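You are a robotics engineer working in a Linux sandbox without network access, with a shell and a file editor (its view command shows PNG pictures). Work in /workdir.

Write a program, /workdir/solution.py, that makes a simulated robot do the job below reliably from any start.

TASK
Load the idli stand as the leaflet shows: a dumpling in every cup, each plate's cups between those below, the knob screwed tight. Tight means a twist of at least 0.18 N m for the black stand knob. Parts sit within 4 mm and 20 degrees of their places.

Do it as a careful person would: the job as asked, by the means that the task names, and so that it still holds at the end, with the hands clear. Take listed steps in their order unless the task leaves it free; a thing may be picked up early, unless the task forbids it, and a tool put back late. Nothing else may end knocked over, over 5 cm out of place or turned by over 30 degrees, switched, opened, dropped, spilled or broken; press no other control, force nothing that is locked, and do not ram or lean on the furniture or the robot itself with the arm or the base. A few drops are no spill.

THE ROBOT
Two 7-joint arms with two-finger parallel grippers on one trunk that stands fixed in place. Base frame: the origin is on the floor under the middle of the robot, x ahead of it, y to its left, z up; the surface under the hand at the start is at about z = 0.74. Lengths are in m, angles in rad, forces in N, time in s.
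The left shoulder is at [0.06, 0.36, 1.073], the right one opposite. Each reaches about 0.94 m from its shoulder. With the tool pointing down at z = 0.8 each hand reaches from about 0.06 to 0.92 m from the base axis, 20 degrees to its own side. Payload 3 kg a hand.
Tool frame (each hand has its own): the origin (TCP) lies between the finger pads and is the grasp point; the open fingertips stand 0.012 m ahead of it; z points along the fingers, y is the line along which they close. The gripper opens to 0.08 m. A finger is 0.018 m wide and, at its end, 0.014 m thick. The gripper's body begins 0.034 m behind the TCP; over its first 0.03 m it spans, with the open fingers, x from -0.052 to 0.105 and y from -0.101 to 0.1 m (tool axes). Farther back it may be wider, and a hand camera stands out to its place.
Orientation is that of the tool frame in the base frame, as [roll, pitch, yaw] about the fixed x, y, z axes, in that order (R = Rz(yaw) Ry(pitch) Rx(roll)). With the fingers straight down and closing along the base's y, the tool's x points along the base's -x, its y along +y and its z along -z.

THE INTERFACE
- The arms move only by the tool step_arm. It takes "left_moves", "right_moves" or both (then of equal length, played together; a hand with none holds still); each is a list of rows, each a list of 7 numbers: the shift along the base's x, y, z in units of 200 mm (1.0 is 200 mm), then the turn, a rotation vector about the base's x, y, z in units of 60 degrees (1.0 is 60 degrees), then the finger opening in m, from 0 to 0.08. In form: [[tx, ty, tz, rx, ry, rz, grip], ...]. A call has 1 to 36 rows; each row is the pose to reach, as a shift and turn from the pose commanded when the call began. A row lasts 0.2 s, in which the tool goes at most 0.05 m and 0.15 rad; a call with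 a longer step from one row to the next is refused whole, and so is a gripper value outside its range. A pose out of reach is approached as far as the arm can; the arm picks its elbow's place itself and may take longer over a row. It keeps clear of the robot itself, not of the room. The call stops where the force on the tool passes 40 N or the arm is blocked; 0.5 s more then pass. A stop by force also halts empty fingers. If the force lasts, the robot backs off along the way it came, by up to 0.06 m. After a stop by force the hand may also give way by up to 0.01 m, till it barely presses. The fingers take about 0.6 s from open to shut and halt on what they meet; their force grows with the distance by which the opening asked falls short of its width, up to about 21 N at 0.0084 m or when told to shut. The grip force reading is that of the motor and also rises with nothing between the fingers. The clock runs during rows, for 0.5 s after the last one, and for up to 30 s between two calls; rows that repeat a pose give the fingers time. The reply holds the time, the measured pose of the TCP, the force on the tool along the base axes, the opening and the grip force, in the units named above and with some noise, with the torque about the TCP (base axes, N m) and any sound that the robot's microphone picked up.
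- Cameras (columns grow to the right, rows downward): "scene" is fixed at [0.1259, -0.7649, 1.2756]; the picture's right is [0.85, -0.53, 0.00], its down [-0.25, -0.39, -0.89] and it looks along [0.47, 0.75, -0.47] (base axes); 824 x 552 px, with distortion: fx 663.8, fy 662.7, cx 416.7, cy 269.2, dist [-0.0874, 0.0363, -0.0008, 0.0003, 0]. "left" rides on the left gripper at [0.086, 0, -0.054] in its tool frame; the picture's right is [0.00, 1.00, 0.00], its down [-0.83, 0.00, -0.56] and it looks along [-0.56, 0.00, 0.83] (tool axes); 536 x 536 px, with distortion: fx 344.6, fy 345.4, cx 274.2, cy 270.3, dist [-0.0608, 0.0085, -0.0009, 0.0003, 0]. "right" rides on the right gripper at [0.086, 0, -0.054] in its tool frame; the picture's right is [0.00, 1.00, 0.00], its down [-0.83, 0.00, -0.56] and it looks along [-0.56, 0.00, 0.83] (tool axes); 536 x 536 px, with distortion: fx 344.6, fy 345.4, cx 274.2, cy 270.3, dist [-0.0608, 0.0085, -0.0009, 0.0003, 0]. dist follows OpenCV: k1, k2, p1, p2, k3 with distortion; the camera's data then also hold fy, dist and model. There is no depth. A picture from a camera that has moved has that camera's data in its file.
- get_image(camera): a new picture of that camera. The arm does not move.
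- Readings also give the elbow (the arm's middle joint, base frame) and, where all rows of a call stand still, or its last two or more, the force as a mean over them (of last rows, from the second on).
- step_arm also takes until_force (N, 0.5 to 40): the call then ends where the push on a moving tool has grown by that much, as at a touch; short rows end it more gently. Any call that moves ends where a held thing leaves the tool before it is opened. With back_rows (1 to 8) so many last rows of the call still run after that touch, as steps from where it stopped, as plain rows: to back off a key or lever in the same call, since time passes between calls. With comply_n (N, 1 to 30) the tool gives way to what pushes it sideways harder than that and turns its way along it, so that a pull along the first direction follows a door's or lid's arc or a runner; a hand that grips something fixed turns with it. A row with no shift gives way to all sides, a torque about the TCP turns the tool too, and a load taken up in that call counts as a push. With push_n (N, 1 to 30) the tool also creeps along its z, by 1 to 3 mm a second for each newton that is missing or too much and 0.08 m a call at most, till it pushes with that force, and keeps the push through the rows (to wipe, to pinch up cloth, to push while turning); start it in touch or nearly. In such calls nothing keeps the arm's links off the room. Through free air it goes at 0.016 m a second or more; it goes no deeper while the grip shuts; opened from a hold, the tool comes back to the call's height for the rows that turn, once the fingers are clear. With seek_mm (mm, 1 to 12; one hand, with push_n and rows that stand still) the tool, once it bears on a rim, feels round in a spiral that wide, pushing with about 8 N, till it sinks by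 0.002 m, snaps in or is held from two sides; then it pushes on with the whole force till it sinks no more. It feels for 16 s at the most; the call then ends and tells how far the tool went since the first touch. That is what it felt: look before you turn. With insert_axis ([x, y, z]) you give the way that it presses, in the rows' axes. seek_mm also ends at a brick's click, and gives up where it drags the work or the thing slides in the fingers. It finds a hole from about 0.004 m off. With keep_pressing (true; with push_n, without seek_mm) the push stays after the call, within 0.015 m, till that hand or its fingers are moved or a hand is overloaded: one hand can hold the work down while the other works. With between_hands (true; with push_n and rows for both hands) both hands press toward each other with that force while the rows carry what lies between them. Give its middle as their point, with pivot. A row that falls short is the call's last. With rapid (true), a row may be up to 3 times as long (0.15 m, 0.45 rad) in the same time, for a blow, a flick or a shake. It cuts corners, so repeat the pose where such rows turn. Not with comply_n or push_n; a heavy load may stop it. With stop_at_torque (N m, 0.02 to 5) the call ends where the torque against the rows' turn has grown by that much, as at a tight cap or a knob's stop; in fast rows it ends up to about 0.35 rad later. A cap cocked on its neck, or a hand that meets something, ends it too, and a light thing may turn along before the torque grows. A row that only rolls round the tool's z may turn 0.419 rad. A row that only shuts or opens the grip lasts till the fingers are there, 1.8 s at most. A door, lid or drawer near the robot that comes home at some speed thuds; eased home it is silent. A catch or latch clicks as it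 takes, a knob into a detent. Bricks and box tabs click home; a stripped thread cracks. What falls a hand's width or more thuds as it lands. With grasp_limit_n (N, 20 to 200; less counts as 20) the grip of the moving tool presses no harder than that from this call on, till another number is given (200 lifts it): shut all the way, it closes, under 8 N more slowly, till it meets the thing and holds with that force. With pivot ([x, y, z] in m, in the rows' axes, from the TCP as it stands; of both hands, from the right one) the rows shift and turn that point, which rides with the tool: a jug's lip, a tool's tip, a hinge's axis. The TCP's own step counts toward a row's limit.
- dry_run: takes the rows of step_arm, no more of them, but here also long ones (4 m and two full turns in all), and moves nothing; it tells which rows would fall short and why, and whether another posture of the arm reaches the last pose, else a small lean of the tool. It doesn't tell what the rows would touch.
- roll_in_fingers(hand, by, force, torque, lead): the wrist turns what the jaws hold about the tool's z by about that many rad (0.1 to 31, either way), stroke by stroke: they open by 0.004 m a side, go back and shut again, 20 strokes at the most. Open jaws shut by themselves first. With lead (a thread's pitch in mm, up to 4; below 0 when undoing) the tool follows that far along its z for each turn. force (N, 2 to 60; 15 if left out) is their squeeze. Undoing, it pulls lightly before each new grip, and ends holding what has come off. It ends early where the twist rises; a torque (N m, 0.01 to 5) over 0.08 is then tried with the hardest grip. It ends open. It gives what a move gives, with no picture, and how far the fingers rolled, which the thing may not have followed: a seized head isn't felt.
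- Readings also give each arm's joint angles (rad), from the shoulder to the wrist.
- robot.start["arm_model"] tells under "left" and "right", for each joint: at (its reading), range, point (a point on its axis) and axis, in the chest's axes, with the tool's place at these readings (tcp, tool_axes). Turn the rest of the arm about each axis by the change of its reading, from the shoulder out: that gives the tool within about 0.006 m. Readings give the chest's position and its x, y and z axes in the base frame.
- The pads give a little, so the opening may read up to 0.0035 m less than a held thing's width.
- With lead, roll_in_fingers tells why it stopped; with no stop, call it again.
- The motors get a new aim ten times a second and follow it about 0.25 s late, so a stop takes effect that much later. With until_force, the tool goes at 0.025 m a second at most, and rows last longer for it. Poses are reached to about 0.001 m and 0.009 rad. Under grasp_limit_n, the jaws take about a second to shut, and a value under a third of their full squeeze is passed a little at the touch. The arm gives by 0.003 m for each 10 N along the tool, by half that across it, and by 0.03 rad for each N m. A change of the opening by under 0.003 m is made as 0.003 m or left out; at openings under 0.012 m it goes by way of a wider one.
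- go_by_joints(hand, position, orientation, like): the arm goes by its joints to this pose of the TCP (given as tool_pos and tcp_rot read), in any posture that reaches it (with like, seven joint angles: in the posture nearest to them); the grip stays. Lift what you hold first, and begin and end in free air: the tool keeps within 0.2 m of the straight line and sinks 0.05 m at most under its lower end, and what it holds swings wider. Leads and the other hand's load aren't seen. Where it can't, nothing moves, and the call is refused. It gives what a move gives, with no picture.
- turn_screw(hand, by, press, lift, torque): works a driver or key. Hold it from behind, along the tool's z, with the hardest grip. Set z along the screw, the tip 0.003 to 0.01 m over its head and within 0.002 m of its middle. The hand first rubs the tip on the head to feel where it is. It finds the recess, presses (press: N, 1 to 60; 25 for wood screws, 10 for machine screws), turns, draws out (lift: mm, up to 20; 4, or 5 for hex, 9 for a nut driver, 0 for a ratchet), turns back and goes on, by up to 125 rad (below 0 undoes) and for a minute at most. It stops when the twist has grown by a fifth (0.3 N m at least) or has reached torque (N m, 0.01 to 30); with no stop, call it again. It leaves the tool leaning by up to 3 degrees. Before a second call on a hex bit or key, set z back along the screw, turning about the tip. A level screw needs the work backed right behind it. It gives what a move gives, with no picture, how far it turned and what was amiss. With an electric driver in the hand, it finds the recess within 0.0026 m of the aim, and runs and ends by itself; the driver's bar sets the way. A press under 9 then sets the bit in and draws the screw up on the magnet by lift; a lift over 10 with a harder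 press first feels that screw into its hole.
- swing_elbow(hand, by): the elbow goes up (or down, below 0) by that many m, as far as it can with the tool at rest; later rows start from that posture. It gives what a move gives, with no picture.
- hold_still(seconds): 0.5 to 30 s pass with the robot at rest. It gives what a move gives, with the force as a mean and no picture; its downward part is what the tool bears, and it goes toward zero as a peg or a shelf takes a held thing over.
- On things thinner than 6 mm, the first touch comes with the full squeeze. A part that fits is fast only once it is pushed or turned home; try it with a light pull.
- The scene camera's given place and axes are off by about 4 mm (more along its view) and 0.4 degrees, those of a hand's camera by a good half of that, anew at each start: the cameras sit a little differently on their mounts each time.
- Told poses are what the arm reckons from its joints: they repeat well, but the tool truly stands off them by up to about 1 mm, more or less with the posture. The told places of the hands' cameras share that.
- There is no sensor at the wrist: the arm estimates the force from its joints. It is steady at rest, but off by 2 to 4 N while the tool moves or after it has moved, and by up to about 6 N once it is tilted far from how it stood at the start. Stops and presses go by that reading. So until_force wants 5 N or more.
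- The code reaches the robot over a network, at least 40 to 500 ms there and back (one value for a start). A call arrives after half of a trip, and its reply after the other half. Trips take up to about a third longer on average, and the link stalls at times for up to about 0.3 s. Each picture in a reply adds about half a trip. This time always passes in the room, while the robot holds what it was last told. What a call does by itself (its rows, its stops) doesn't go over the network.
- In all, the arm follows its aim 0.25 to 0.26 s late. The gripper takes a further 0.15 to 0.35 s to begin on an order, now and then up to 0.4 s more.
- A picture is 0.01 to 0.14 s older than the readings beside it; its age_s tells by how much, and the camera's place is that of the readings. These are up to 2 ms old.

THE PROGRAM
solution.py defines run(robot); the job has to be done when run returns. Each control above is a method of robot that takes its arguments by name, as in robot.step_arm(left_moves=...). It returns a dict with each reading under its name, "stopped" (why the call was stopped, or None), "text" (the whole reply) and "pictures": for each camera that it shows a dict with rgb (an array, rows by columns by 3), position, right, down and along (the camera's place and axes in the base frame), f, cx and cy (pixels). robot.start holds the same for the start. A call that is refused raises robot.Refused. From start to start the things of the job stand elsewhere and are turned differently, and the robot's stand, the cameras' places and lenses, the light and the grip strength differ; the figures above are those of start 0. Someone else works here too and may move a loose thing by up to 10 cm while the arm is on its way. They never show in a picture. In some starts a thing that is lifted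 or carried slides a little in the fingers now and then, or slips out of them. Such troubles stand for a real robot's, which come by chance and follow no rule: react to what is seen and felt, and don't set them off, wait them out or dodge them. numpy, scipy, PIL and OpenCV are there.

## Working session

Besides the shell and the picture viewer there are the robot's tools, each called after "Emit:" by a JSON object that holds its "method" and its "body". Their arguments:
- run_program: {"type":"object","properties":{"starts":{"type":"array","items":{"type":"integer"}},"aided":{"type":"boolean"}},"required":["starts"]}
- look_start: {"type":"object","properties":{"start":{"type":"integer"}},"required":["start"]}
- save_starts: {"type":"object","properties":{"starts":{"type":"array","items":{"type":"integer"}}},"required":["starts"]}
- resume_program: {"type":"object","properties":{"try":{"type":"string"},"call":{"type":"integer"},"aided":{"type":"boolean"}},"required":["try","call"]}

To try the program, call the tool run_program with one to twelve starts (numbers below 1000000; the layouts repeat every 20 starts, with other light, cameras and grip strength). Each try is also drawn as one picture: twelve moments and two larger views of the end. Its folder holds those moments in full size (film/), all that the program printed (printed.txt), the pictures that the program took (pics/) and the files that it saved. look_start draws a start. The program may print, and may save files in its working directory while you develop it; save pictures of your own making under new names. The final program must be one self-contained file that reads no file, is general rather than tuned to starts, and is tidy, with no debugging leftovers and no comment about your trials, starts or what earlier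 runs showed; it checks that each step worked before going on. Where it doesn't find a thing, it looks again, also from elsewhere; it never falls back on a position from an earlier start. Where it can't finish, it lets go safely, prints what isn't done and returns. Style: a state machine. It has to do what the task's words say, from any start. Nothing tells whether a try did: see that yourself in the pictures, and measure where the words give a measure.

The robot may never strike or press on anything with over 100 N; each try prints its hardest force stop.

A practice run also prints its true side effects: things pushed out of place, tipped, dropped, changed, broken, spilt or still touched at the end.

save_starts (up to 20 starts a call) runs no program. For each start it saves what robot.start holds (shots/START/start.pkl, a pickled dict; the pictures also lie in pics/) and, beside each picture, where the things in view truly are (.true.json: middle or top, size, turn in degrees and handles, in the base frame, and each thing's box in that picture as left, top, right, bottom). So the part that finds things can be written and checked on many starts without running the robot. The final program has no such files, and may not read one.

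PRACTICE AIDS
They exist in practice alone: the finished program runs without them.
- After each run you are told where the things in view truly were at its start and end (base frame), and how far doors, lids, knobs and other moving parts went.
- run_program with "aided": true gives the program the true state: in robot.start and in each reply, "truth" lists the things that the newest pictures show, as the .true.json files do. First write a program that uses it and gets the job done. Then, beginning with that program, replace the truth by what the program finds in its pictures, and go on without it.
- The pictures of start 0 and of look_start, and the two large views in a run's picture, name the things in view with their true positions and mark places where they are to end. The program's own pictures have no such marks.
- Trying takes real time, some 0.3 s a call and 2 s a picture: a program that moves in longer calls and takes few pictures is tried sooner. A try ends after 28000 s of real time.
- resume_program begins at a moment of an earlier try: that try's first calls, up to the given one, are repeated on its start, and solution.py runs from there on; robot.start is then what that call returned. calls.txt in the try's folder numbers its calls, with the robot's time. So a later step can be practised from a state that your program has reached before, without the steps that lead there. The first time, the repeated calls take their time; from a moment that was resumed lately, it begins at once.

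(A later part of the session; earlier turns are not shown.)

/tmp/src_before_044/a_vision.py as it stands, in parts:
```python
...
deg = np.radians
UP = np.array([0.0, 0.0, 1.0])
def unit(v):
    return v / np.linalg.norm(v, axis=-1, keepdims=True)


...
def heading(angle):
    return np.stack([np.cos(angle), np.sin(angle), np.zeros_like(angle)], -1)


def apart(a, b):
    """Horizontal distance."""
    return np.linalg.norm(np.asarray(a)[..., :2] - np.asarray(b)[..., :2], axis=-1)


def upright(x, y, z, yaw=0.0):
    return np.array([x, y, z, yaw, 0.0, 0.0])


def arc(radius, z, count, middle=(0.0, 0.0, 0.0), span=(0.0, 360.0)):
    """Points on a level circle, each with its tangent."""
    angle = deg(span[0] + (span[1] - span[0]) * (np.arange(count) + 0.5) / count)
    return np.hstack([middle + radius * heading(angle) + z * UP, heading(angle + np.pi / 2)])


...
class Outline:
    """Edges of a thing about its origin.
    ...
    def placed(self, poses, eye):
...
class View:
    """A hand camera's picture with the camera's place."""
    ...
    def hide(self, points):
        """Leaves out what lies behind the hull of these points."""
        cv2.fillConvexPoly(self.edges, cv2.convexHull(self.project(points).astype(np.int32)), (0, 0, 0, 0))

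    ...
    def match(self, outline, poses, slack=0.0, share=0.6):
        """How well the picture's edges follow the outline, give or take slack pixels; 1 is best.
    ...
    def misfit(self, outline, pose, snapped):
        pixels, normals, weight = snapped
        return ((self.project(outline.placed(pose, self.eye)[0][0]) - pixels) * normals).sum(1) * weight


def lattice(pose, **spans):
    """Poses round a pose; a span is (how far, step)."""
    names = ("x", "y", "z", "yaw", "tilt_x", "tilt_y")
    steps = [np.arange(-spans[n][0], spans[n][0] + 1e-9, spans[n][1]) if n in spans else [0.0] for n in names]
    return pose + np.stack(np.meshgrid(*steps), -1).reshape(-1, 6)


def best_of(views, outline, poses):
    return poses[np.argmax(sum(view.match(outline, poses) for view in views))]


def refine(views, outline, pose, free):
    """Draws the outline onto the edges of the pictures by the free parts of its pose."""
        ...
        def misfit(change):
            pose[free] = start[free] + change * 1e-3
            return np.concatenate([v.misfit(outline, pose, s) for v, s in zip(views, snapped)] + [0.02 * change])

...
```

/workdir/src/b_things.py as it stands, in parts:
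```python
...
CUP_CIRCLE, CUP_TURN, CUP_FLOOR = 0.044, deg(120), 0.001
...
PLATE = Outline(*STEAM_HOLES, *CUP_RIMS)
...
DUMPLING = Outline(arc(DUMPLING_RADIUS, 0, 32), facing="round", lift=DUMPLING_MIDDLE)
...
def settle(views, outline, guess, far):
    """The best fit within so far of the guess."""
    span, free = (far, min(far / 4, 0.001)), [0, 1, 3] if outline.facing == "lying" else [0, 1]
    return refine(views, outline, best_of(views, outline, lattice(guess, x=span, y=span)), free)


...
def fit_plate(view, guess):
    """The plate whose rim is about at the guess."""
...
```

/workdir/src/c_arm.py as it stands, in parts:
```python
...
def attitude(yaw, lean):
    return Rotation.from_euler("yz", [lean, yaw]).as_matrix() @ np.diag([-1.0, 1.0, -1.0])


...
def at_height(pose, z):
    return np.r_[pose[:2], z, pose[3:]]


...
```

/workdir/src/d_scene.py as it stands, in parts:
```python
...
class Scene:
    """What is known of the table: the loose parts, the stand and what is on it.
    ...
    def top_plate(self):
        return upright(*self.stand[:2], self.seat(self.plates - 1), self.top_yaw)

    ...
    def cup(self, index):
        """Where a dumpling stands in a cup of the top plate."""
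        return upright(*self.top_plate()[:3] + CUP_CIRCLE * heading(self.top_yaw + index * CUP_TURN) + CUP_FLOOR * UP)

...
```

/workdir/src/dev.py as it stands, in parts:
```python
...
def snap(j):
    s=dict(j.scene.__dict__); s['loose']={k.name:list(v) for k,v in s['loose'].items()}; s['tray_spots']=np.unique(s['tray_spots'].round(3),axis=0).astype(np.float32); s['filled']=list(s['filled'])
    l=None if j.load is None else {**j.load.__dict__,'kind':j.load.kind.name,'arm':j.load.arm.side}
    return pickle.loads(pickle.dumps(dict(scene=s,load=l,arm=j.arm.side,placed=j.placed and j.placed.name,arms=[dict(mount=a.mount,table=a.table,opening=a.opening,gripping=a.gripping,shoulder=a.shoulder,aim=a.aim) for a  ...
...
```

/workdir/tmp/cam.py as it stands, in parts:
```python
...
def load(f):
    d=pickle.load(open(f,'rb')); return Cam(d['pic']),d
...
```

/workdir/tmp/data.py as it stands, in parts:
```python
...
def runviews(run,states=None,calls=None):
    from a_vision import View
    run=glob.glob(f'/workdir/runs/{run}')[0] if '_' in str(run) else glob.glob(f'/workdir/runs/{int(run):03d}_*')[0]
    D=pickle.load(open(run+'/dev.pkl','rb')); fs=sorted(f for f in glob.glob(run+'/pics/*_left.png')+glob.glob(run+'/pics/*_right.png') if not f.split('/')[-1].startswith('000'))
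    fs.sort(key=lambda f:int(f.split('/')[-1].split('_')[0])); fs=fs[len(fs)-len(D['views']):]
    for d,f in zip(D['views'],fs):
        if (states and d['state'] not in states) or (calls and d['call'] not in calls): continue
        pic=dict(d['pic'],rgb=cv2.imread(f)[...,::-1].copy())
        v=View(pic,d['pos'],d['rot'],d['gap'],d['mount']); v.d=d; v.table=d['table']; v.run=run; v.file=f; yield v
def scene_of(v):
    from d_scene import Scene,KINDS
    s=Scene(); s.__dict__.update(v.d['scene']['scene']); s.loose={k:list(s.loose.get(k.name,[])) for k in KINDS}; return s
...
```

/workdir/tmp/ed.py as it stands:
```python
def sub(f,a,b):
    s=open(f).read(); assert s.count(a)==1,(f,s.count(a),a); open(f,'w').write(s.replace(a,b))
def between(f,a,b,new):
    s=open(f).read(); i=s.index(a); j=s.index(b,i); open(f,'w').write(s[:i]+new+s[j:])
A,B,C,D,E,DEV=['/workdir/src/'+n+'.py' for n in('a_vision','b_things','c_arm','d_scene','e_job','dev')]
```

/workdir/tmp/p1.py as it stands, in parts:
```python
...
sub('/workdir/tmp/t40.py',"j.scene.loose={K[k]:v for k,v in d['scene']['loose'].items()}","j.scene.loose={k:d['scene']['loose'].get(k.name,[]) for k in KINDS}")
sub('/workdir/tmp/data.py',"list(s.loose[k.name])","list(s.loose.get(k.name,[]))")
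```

View /workdir/tmp/m.png

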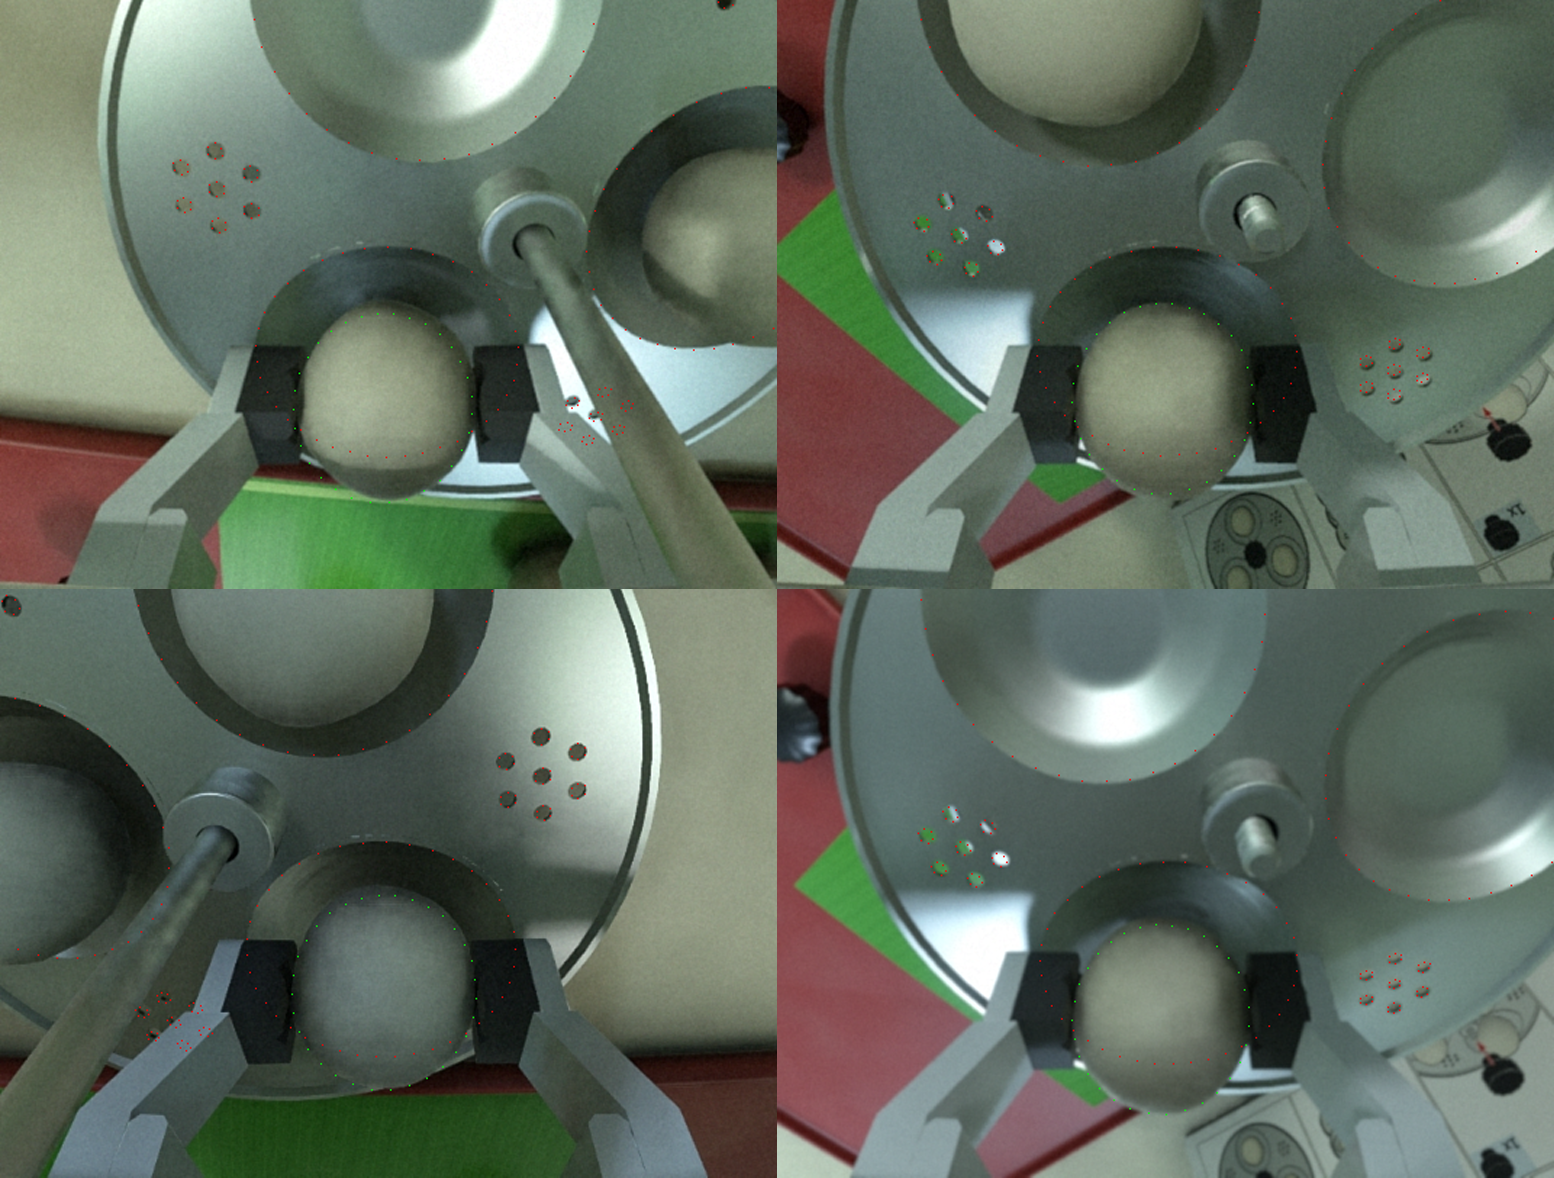

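```bash
cd /workdir/tmp; cat > t55.py <<'E'
from data import *
from e_job import *
np.set_printoptions(precision=2,suppress=True,linewidth=200)
Z=[]
for run in sorted(glob.glob('/workdir/runs/046_*')):
    TR=pickle.load(open(run+'/tr.pkl','rb'))
    for k,t in enumerate(TR):
        if t['tag']!='held': continue
        sc=t['snap']['scene']; ld=t['snap']['load']; s=Scene(); s.__dict__.update(sc)
        v=View(t['pic'],t['pos'],t['axes'],t['gap'],t['mount']); guess=upright(*t['pos']+t['axes']@ld['local'])
        up=attitude(*t['pose'][3:])@-attitude(0,ld['grasp'][4])[2]*-1; guess[:3]+=0.017*(up-UP)
        h=heading(t['pose'][3]); F=np.array([h,np.cross(UP,h)])
        balls=[]
        for R in (0.0187,0.0192,0.0197,0.0202):
            O=Outline(arc(R,0,14,span=(-50,50)),arc(R,0,14,span=(130,230)),facing='round',lift=0.017)
            poses=guess+np.arange(-0.005,0.0051,0.0002)[:,None]*upright(*h)
            sc_=v.match(O,poses,slack=3); sm=np.convolve(sc_,np.ones(7)/7,'same'); b=poses[sm.argmax()]
            e=[v.snap(O,b,5.0)]; 
            def f(c): return v.misfit(O,b+c[0]*1e-3*upright(*h),e[0])
            b2=b+least_squares(f,[0.],loss='soft_l1',f_scale=3).x[0]*1e-3*upright(*h)
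            balls+=[F[0]@(b-guess)[:3]*1e3,F[0]@(b2-guess)[:3]*1e3]
        v.hide(DUMPLING.placed(guess,v.eye)[0][0])
        p=refine([v],PLATE,best_of([v],PLATE,lattice(s.top_plate()+upright(0,0,0.001),x=(0.004,0.0007),y=(0.004,0.0007),z=(0.002,0.001),yaw=(deg(2),deg(1)))),[0,1,2,3])
        cups=p[:3]+0.044*heading(p[3]+CUP_TURN*np.arange(3)); cup=cups[apart(cups,guess).argmin()]
        est=F@(guess[:3]-cup)*1e3
        b=min([x for x in t['truth'] if 'dump' in x['name']],key=lambda x:np.linalg.norm(np.array(x['centre'])-t['pos']))
        Ps=[x for tt in TR if tt['snap']['scene']['plates']==sc['plates'] and abs(tt['call']-t['call'])<3 for x in tt['truth'] if 'plate' in x['name'] and apart(x['centre'],sc['stand'])<0.02 and abs(x['centre'][2]-(0.73+0.04*sc['plates']))<0.01]
        if Ps and np.linalg.norm(np.array(b['centre'])-t['pos'])<0.012:
            P=Ps[0]; C=np.array(P['centre'])+0.044*heading(deg(P['yaw']+90+np.array([0,120,240]))); true=F@(b['centre']-C[apart(C,b['centre']).argmin()])*1e3
            Z.append(np.r_[true-est,balls]); print(run[-7:],t['call'],'true',true,'left after plate fit',true-est,'ball',np.array(balls))
Z=np.array(Z); print(Z.mean(0)); print(Z.std(0))
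for k in range(2,10): print(k,np.corrcoef(Z[:,0],Z[:,k])[0,1],np.polyfit(Z[:,k],Z[:,0],1),(Z[:,0]-Z[:,k]).mean(),(Z[:,0]-Z[:,k]).std(),(Z[:,0]-0.6*Z[:,k]).std())
E
python t55.py
```

```text
start16 117 true [-0.02  1.01] left after plate fit [-0.34  0.09] ball [0.4  0.83 0.2  0.81 0.6  0.9  1.   1.57]
start16 243 true [ 0.84 -0.11] left after plate fit [ 0.45 -0.17] ball [1.4  1.32 1.6  1.24 0.8  1.09 0.8  1.13]
start16 270 true [0.39 0.66] left after plate fit [1.17 1.2 ] ball [3.   2.93 2.4  1.98 2.4  1.64 1.6  1.27]
start16 497 true [ 1.41 -0.12] left after plate fit [ 1.2  -0.09] ball [1.8  1.78 2.   1.57 1.6  1.39 1.2  1.42]
start16 524 true [-0.71  0.85] left after plate fit [-0.71  0.75] ball [ 0.6   0.76  0.4   0.72  0.4   0.83 -0.    0.58]
start16 551 true [ 1.11 -1.  ] left after plate fit [ 1.44 -0.86] ball [2.4  2.35 2.4  2.   2.4  2.04 1.6  1.74]
start17 145 true [-0.93  1.2 ] left after plate fit [-0.99  1.26] ball [ 1.    1.2   1.2   1.16  1.    0.71 -0.8  -1.08]
start17 354 true [-0.03 -0.61] left after plate fit [-0.81  0.1 ] ball [ 0.6   0.72  0.2   0.53  0.    0.4  -1.8  -1.61]
start17 382 true [0.89 1.53] left after plate fit [0.06 0.89] ball [3.   2.4  1.8  1.09 1.6  0.72 1.   0.03]
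start17 598 true [0.84 0.03] left after plate fit [1.   0.84] ball [ 2.4   2.78  1.8   2.18  1.4   1.21 -0.2  -0.25]
start17 625 true [ 0.64 -0.77] left after plate fit [ 0.13 -0.23] ball [ 1.2   1.13  1.4   0.93  0.2  -0.01 -0.   -0.33]
start17 652 true [ 2.72 -1.66] left after plate fit [ 1.42 -0.32] ball [ 1.8   2.15  2.2   2.1   2.4   2.19 -1.6  -1.25]
start21 103 true [-4.02 -0.07] left after plate fit [-1.79  0.09] ball [ 0.2   0.08  0.4  -0.05 -0.2  -0.33 -0.4  -0.45]
start21 131 true [-0.77 -2.51] left after plate fit [ 1.63 -0.55] ball [1.8  2.07 2.4  2.19 1.8  2.09 1.8  2.14]
start21 160 true [-3.14  0.52] left after plate fit [-2.06  0.56] ball [ 0.   -0.39  0.   -0.25 -0.6  -0.28  0.    0.01]
start21 363 true [-0.47 -0.05] left after plate fit [-0.45 -0.36] ball [1.   1.16 1.6  1.23 1.   1.21 1.   1.52]
start21 390 true [-1.1  -0.04] left after plate fit [ 0.27 -0.09] ball [2.2  2.04 1.8  1.3  1.2  1.13 0.8  0.53]
start21 417 true [4.42 0.15] left after plate fit [0.27 1.07] ball [0.8  0.62 1.   0.91 0.8  1.03 1.   1.24]
start21 504 true [-0.34 -1.19] left after plate fit [-0.72 -0.24] ball [-0.8  -0.79 -1.6  -0.82 -1.   -0.79 -0.6  -0.66]
start21 531 true [ 1.3  -0.47] left after plate fit [1.96 0.9 ] ball [3.2  3.4  3.   3.13 3.4  3.12 3.6  3.71]
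start21 559 true [0.43 1.02] left after plate fit [1.   0.64] ball [1.6  1.5  1.8  1.24 1.6  1.15 1.   1.01]
[0.2  0.26 1.41 1.43 1.33 1.2  1.09 1.02 0.52 0.58]
[1.1  0.61 1.04 1.06 1.05 0.89 1.06 0.9  1.2  1.26]
2 0.7732419129267093 [ 0.82 -0.95] -1.2122112802266127 0.7229802052344955 0.7330520093920373
3 0.825773596592494 [ 0.86 -1.03] -1.2328203092534944 0.6380034308581861 0.6780068640092531
4 0.8018917300583097 [ 0.84 -0.92] -1.1360208040361388 0.6786770517670034 0.7033857010868462
5 0.8702298384057282 [ 1.08 -1.09] -1.0023815707943449 0.5459909342007936 0.6875408795424564
6 0.8621500487125419 [ 0.89 -0.77] -0.8884017564170945 0.5685509735939236 0.6383971571324859
7 0.8490694481879175 [ 1.04 -0.86] -0.822644280934551 0.5819319248424659 0.7015306309567679
8 0.5582144614772788 [ 0.51 -0.07] -0.3264969945123352 1.0849153332642816 0.9187093845419626
9 0.5493706873021088 [ 0.48 -0.08] -0.3875961816532028 1.1271540585311055 0.9311284652491445
```

```bash
cd /workdir/tmp; cat > t56.py <<'E'
from data import *
from e_job import *
np.set_printoptions(precision=2,suppress=True,linewidth=200)
def oval(a,b,lift):
    o=arc(1,0,40); o[:,:3]*=(a,b,1); return Outline(o,facing='round',lift=lift)
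Os=[(oval(a,b,0.018),sl,band) for a,b,sl,band in((.0187,.0187,3,.1),(.0192,.0187,3,.1),(.0195,.0187,3,.1),(.0195,.0187,3,.2),(.0195,.0187,2,.15),(.0193,.0193,3,.15),(.0193,.0193,2,.15),(.019,.019,3,.2))]
Z={'held':[],'free':[]}; Q=[]
for run in sorted(glob.glob('/workdir/runs/046_*')):
    TR=pickle.load(open(run+'/tr.pkl','rb'))
    for k,t in enumerate(TR):
        if t['tag'] not in Z: continue
        sc=t['snap']['scene']; ld=t['snap']['load']; s=Scene(); s.__dict__.update(sc)
        v=View(t['pic'],t['pos'],t['axes'],t['gap'],t['mount']); guess=upright(*t['pos']+t['axes']@(ld['local']+0.017*attitude(0,ld['grasp'][4])[2])-0.017*UP)
        if t['tag']=='free': guess=min((s.cup(i) for i in range(3)),key=lambda c:apart(c,guess))
        h=heading(t['pose'][3]); F=np.array([h,np.cross(UP,h)]); balls=[]
        for O,sl,band in Os:
            poses=lattice(guess,x=(0.006,0.0004),y=(0.006,0.0004)); m=v.match(O,poses,slack=sl); w=np.maximum(m-m.max()+band,0); balls.append(w@poses/w.sum())
        v.hide(DUMPLING.placed(guess,v.eye)[0][0])
        p=refine([v],PLATE,best_of([v],PLATE,lattice(s.top_plate()+upright(0,0,0.001),x=(0.004,0.0007),y=(0.004,0.0007),z=(0.002,0.001),yaw=(deg(2),deg(1)))),[0,1,2,3])
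        Q.append((v.match(PLATE,p,share=0.25)[0],m.max()))
        cups=p[:3]+0.044*heading(p[3]+CUP_TURN*np.arange(3)); cup=cups[apart(cups,guess).argmin()]
        b=min([x for x in t['truth'] if 'dump' in x['name']],key=lambda x:np.linalg.norm(np.array(x['centre'])-t['pos']))
        Ps=[x for tt in TR if tt['snap']['scene']['plates']==sc['plates'] and abs(tt['call']-t['call'])<5 for x in tt['truth'] if 'plate' in x['name'] and apart(x['centre'],sc['stand'])<0.02 and abs(x['centre'][2]-(0.73+0.04*sc['plates']))<0.01]
        if Ps and np.linalg.norm(np.array(b['centre'])-t['pos'])<0.017:
            P=Ps[0]; C=np.array(P['centre'])+0.044*heading(deg(P['yaw']+90+np.array([0,120,240]))); true=F@(b['centre']-C[apart(C,b['centre']).argmin()])*1e3
            Z[t['tag']].append([F@(x[:3]-cup)*1e3-true for x in balls])
for k,z in Z.items(): z=np.array(z); print(k,len(z)); print(np.c_[z.mean(0),z.std(0),abs(z).max(0)])
print(np.sort(np.array(Q),0)[:8].T)
R=pickle.load(open('offs.pkl','rb')); print(np.sort([r['held']@heading(r['yaw'])[:2] for r in R if abs(r['lean']-r['pick'])<1])[[0,1,2,3,4,5,-4,-3,-2,-1]])
E
python t56.py
```

```text
held 21
[[ 0.28 -0.23  0.55  0.78  1.45  1.82]
 [ 0.11 -0.21  0.6   0.76  1.56  1.76]
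 [-0.02 -0.21  0.62  0.73  1.55  1.53]
 [-0.   -0.25  0.7   0.72  1.98  1.36]
 [-0.09 -0.21  0.65  0.65  1.72  1.32]
 [ 0.06 -0.24  0.67  0.78  1.89  1.65]
 [ 0.04 -0.28  0.69  0.74  1.96  1.39]
 [ 0.2  -0.28  0.68  0.79  2.08  1.59]]
free 21
[[ 0.59  0.05  1.13  0.83  2.46  2.22]
 [ 0.4   0.04  1.06  0.79  2.28  2.05]
 [ 0.37  0.06  1.06  0.78  2.36  1.97]
 [ 0.48  0.01  1.18  0.8   2.83  2.01]
 [ 0.37  0.05  1.08  0.74  2.35  1.87]
 [ 0.47  0.01  1.12  0.82  2.47  2.16]
 [ 0.42  0.02  1.1   0.8   2.43  2.09]
 [ 0.64 -0.01  1.19  0.83  2.87  2.18]]
[[0.42 0.44 0.47 0.49 0.5  0.51 0.51 0.51]
 [0.75 0.75 0.76 0.77 0.78 0.78 0.79 0.79]]
[-1.52 -1.36 -1.34 -1.24 -1.22 -1.13  2.55  3.1   3.28  4.25]
```

```bash
cd /workdir/tmp; cat > t57.py <<'E'
from data import *
from e_job import *
np.set_printoptions(precision=2,suppress=True,linewidth=200)
def oval(a,b,lift):
    o=arc(1,0,40); o[:,:3]*=(a,b,1); return Outline(o,facing='round',lift=lift)
O=oval(.0192,.0187,0.018)
def mid(v,guess,sl):
    poses=lattice(guess,x=(0.006,0.0004),y=(0.006,0.0004)); m=v.match(O,poses,slack=sl); w=np.maximum(m-m.max()+0.1,0); return w@poses/w.sum()
Z=[];Y=[]
for run in sorted(glob.glob('/workdir/runs/046_*')):
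    TR=pickle.load(open(run+'/tr.pkl','rb')); V=list(runviews(run.split('/')[-1],states=['inspect']))
    for k,t in enumerate(TR):
        if t['tag']!='free': continue
        sc=t['snap']['scene']; ld=t['snap']['load']; s=Scene(); s.__dict__.update(sc)
        b=min([x for x in t['truth'] if 'dump' in x['name']],key=lambda x:np.linalg.norm(np.array(x['centre'])-t['pos']))
        Ps=[x for tt in TR if tt['snap']['scene']['plates']==sc['plates'] and abs(tt['call']-t['call'])<5 for x in tt['truth'] if 'plate' in x['name'] and apart(x['centre'],sc['stand'])<0.02 and abs(x['centre'][2]-(0.73+0.04*sc['plates']))<0.01]
        if not(Ps and np.linalg.norm(np.array(b['centre'])-t['pos'])<0.017): continue
        P=Ps[0]; C=np.array(P['centre'])+0.044*heading(deg(P['yaw']+90+np.array([0,120,240]))); true=(b['centre']-C[apart(C,b['centre']).argmin()])*1e3
        def cup(p):
            cups=p[:3]+0.044*heading(p[3]+CUP_TURN*np.arange(3)); return upright(*cups[apart(cups,t['pos']).argmin()]+CUP_FLOOR*UP)
        v=View(t['pic'],t['pos'],t['axes'],t['gap'],t['mount']); h=heading(t['pose'][3]); F=np.array([h,np.cross(UP,h)])
        p=refine([v],PLATE,best_of([v],PLATE,lattice(s.top_plate()+upright(0,0,0.001),x=(0.004,0.0007),y=(0.004,0.0007),z=(0.002,0.001),yaw=(deg(2),deg(1)))),[0,1,2,3])
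        c=cup(p); Z.append(F@((mid(v,c,3)-c)[:3]*1e3-true))
        v=next(v for v in V if v.d['call']>t['call']); p=fit_plate(v,scene_of(v).top_plate()); c=cup(p); h=unit((c[:3]-v.eye)*(1,1,0)); F=np.array([h,np.cross(UP,h)])
        Y.append(np.r_[F@((mid(v,c,1)-c)[:3]*1e3-true),F@((settle([v],DUMPLING,c,0.005)-c)[:3]*1e3-true)])
for z in (Z,Y): z=np.array(z); print(len(z),z.mean(0),z.std(0),abs(z).max(0))
E
python t57.py
```

```text
21 [-1.1  -0.16] [0.87 1.27] [2.76 4.72]
21 [-0.05  0.1   0.05  0.08] [2.22 2.49 2.67 3.62] [6.78 5.29 8.17 9.33]
```

```bash
cd /workdir/tmp; PYTHONPATH=. python - <<'E'
from ed import *
sub('/workdir/tmp/data.py',"fs=fs[len(fs)-len(D['views']):]\n","""fs=fs[len(fs)-len(D['views']):] if not glob.glob(run+'/tr.pkl') else _pair(fs,D['views'])
""")
open('/workdir/tmp/data.py','a').write('''def _pair(fs,views):
    out=[];i=0; P=[json.load(open(f[:-3]+'json'))['position'] for f in fs]
    for d in views:
        while np.linalg.norm(np.array(P[i])-d['pic']['position'])>3e-4: i+=1
        out.append(fs[i]); i+=1
    return out
''')
sub('/workdir/tmp/t57.py',"c=cup(p); Z.append(F@((mid(v,c,3)-c)[:3]*1e3-true))","c=cup(p); Z.append(np.r_[F@((mid(v,c-upright(0,0,0.0017),3)-c)[:3]*1e3-true),F@((mid(v,at_height(c,s.cup(0)[2]),3)-c)[:3]*1e3-true)]); print(Z[-1],v.match(PLATE,p))")
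E
python t57.py
```

```text
[ 1.46 -0.49  1.68 -0.54] [0.81]
[-0.25  0.82  0.06  0.82] [0.59]
[ 0.8  -1.84  0.97 -1.87] [0.63]
[-0.77 -0.63 -1.72 -0.58] [0.52]
[ 1.18 -0.8   0.86 -0.83] [0.5]
[1.21 0.31 1.59 0.28] [0.54]
[1.65 0.15 1.49 0.14] [0.77]
[ 0.08 -0.24 -0.32 -0.24] [0.55]
[ 0.71 -0.31  0.33 -0.32] [0.64]
[-4.29  0.67 -2.27  0.66] [0.42]
[ 1.39 -0.84 -0.03 -0.78] [0.58]
[0.63 0.29 1.04 0.24] [0.48]
[-0.61  0.38  0.07  0.39] [0.54]
[0.42 0.85 0.69 0.76] [0.84]
[1.61 2.06 2.12 2.08] [0.77]
[-0.94  0.63 -0.46  0.59] [0.49]
[0.71 0.07 0.87 0.06] [0.61]
[ 0.79 -0.51  0.97 -0.58] [0.8]
[-1.23  0.86 -0.77  0.83] [0.32]
[0.49 0.18 0.53 0.17] [0.31]
[ 0.56 -0.19  0.52 -0.19] [0.43]
21 [0.27 0.07 0.39 0.05] [1.31 0.8  1.06 0.8 ] [4.29 2.06 2.27 2.08]
21 [-0.14 -0.35 -0.18 -0.18] [0.96 0.87 1.07 0.82] [2.13 2.42 2.83 2.52]
```

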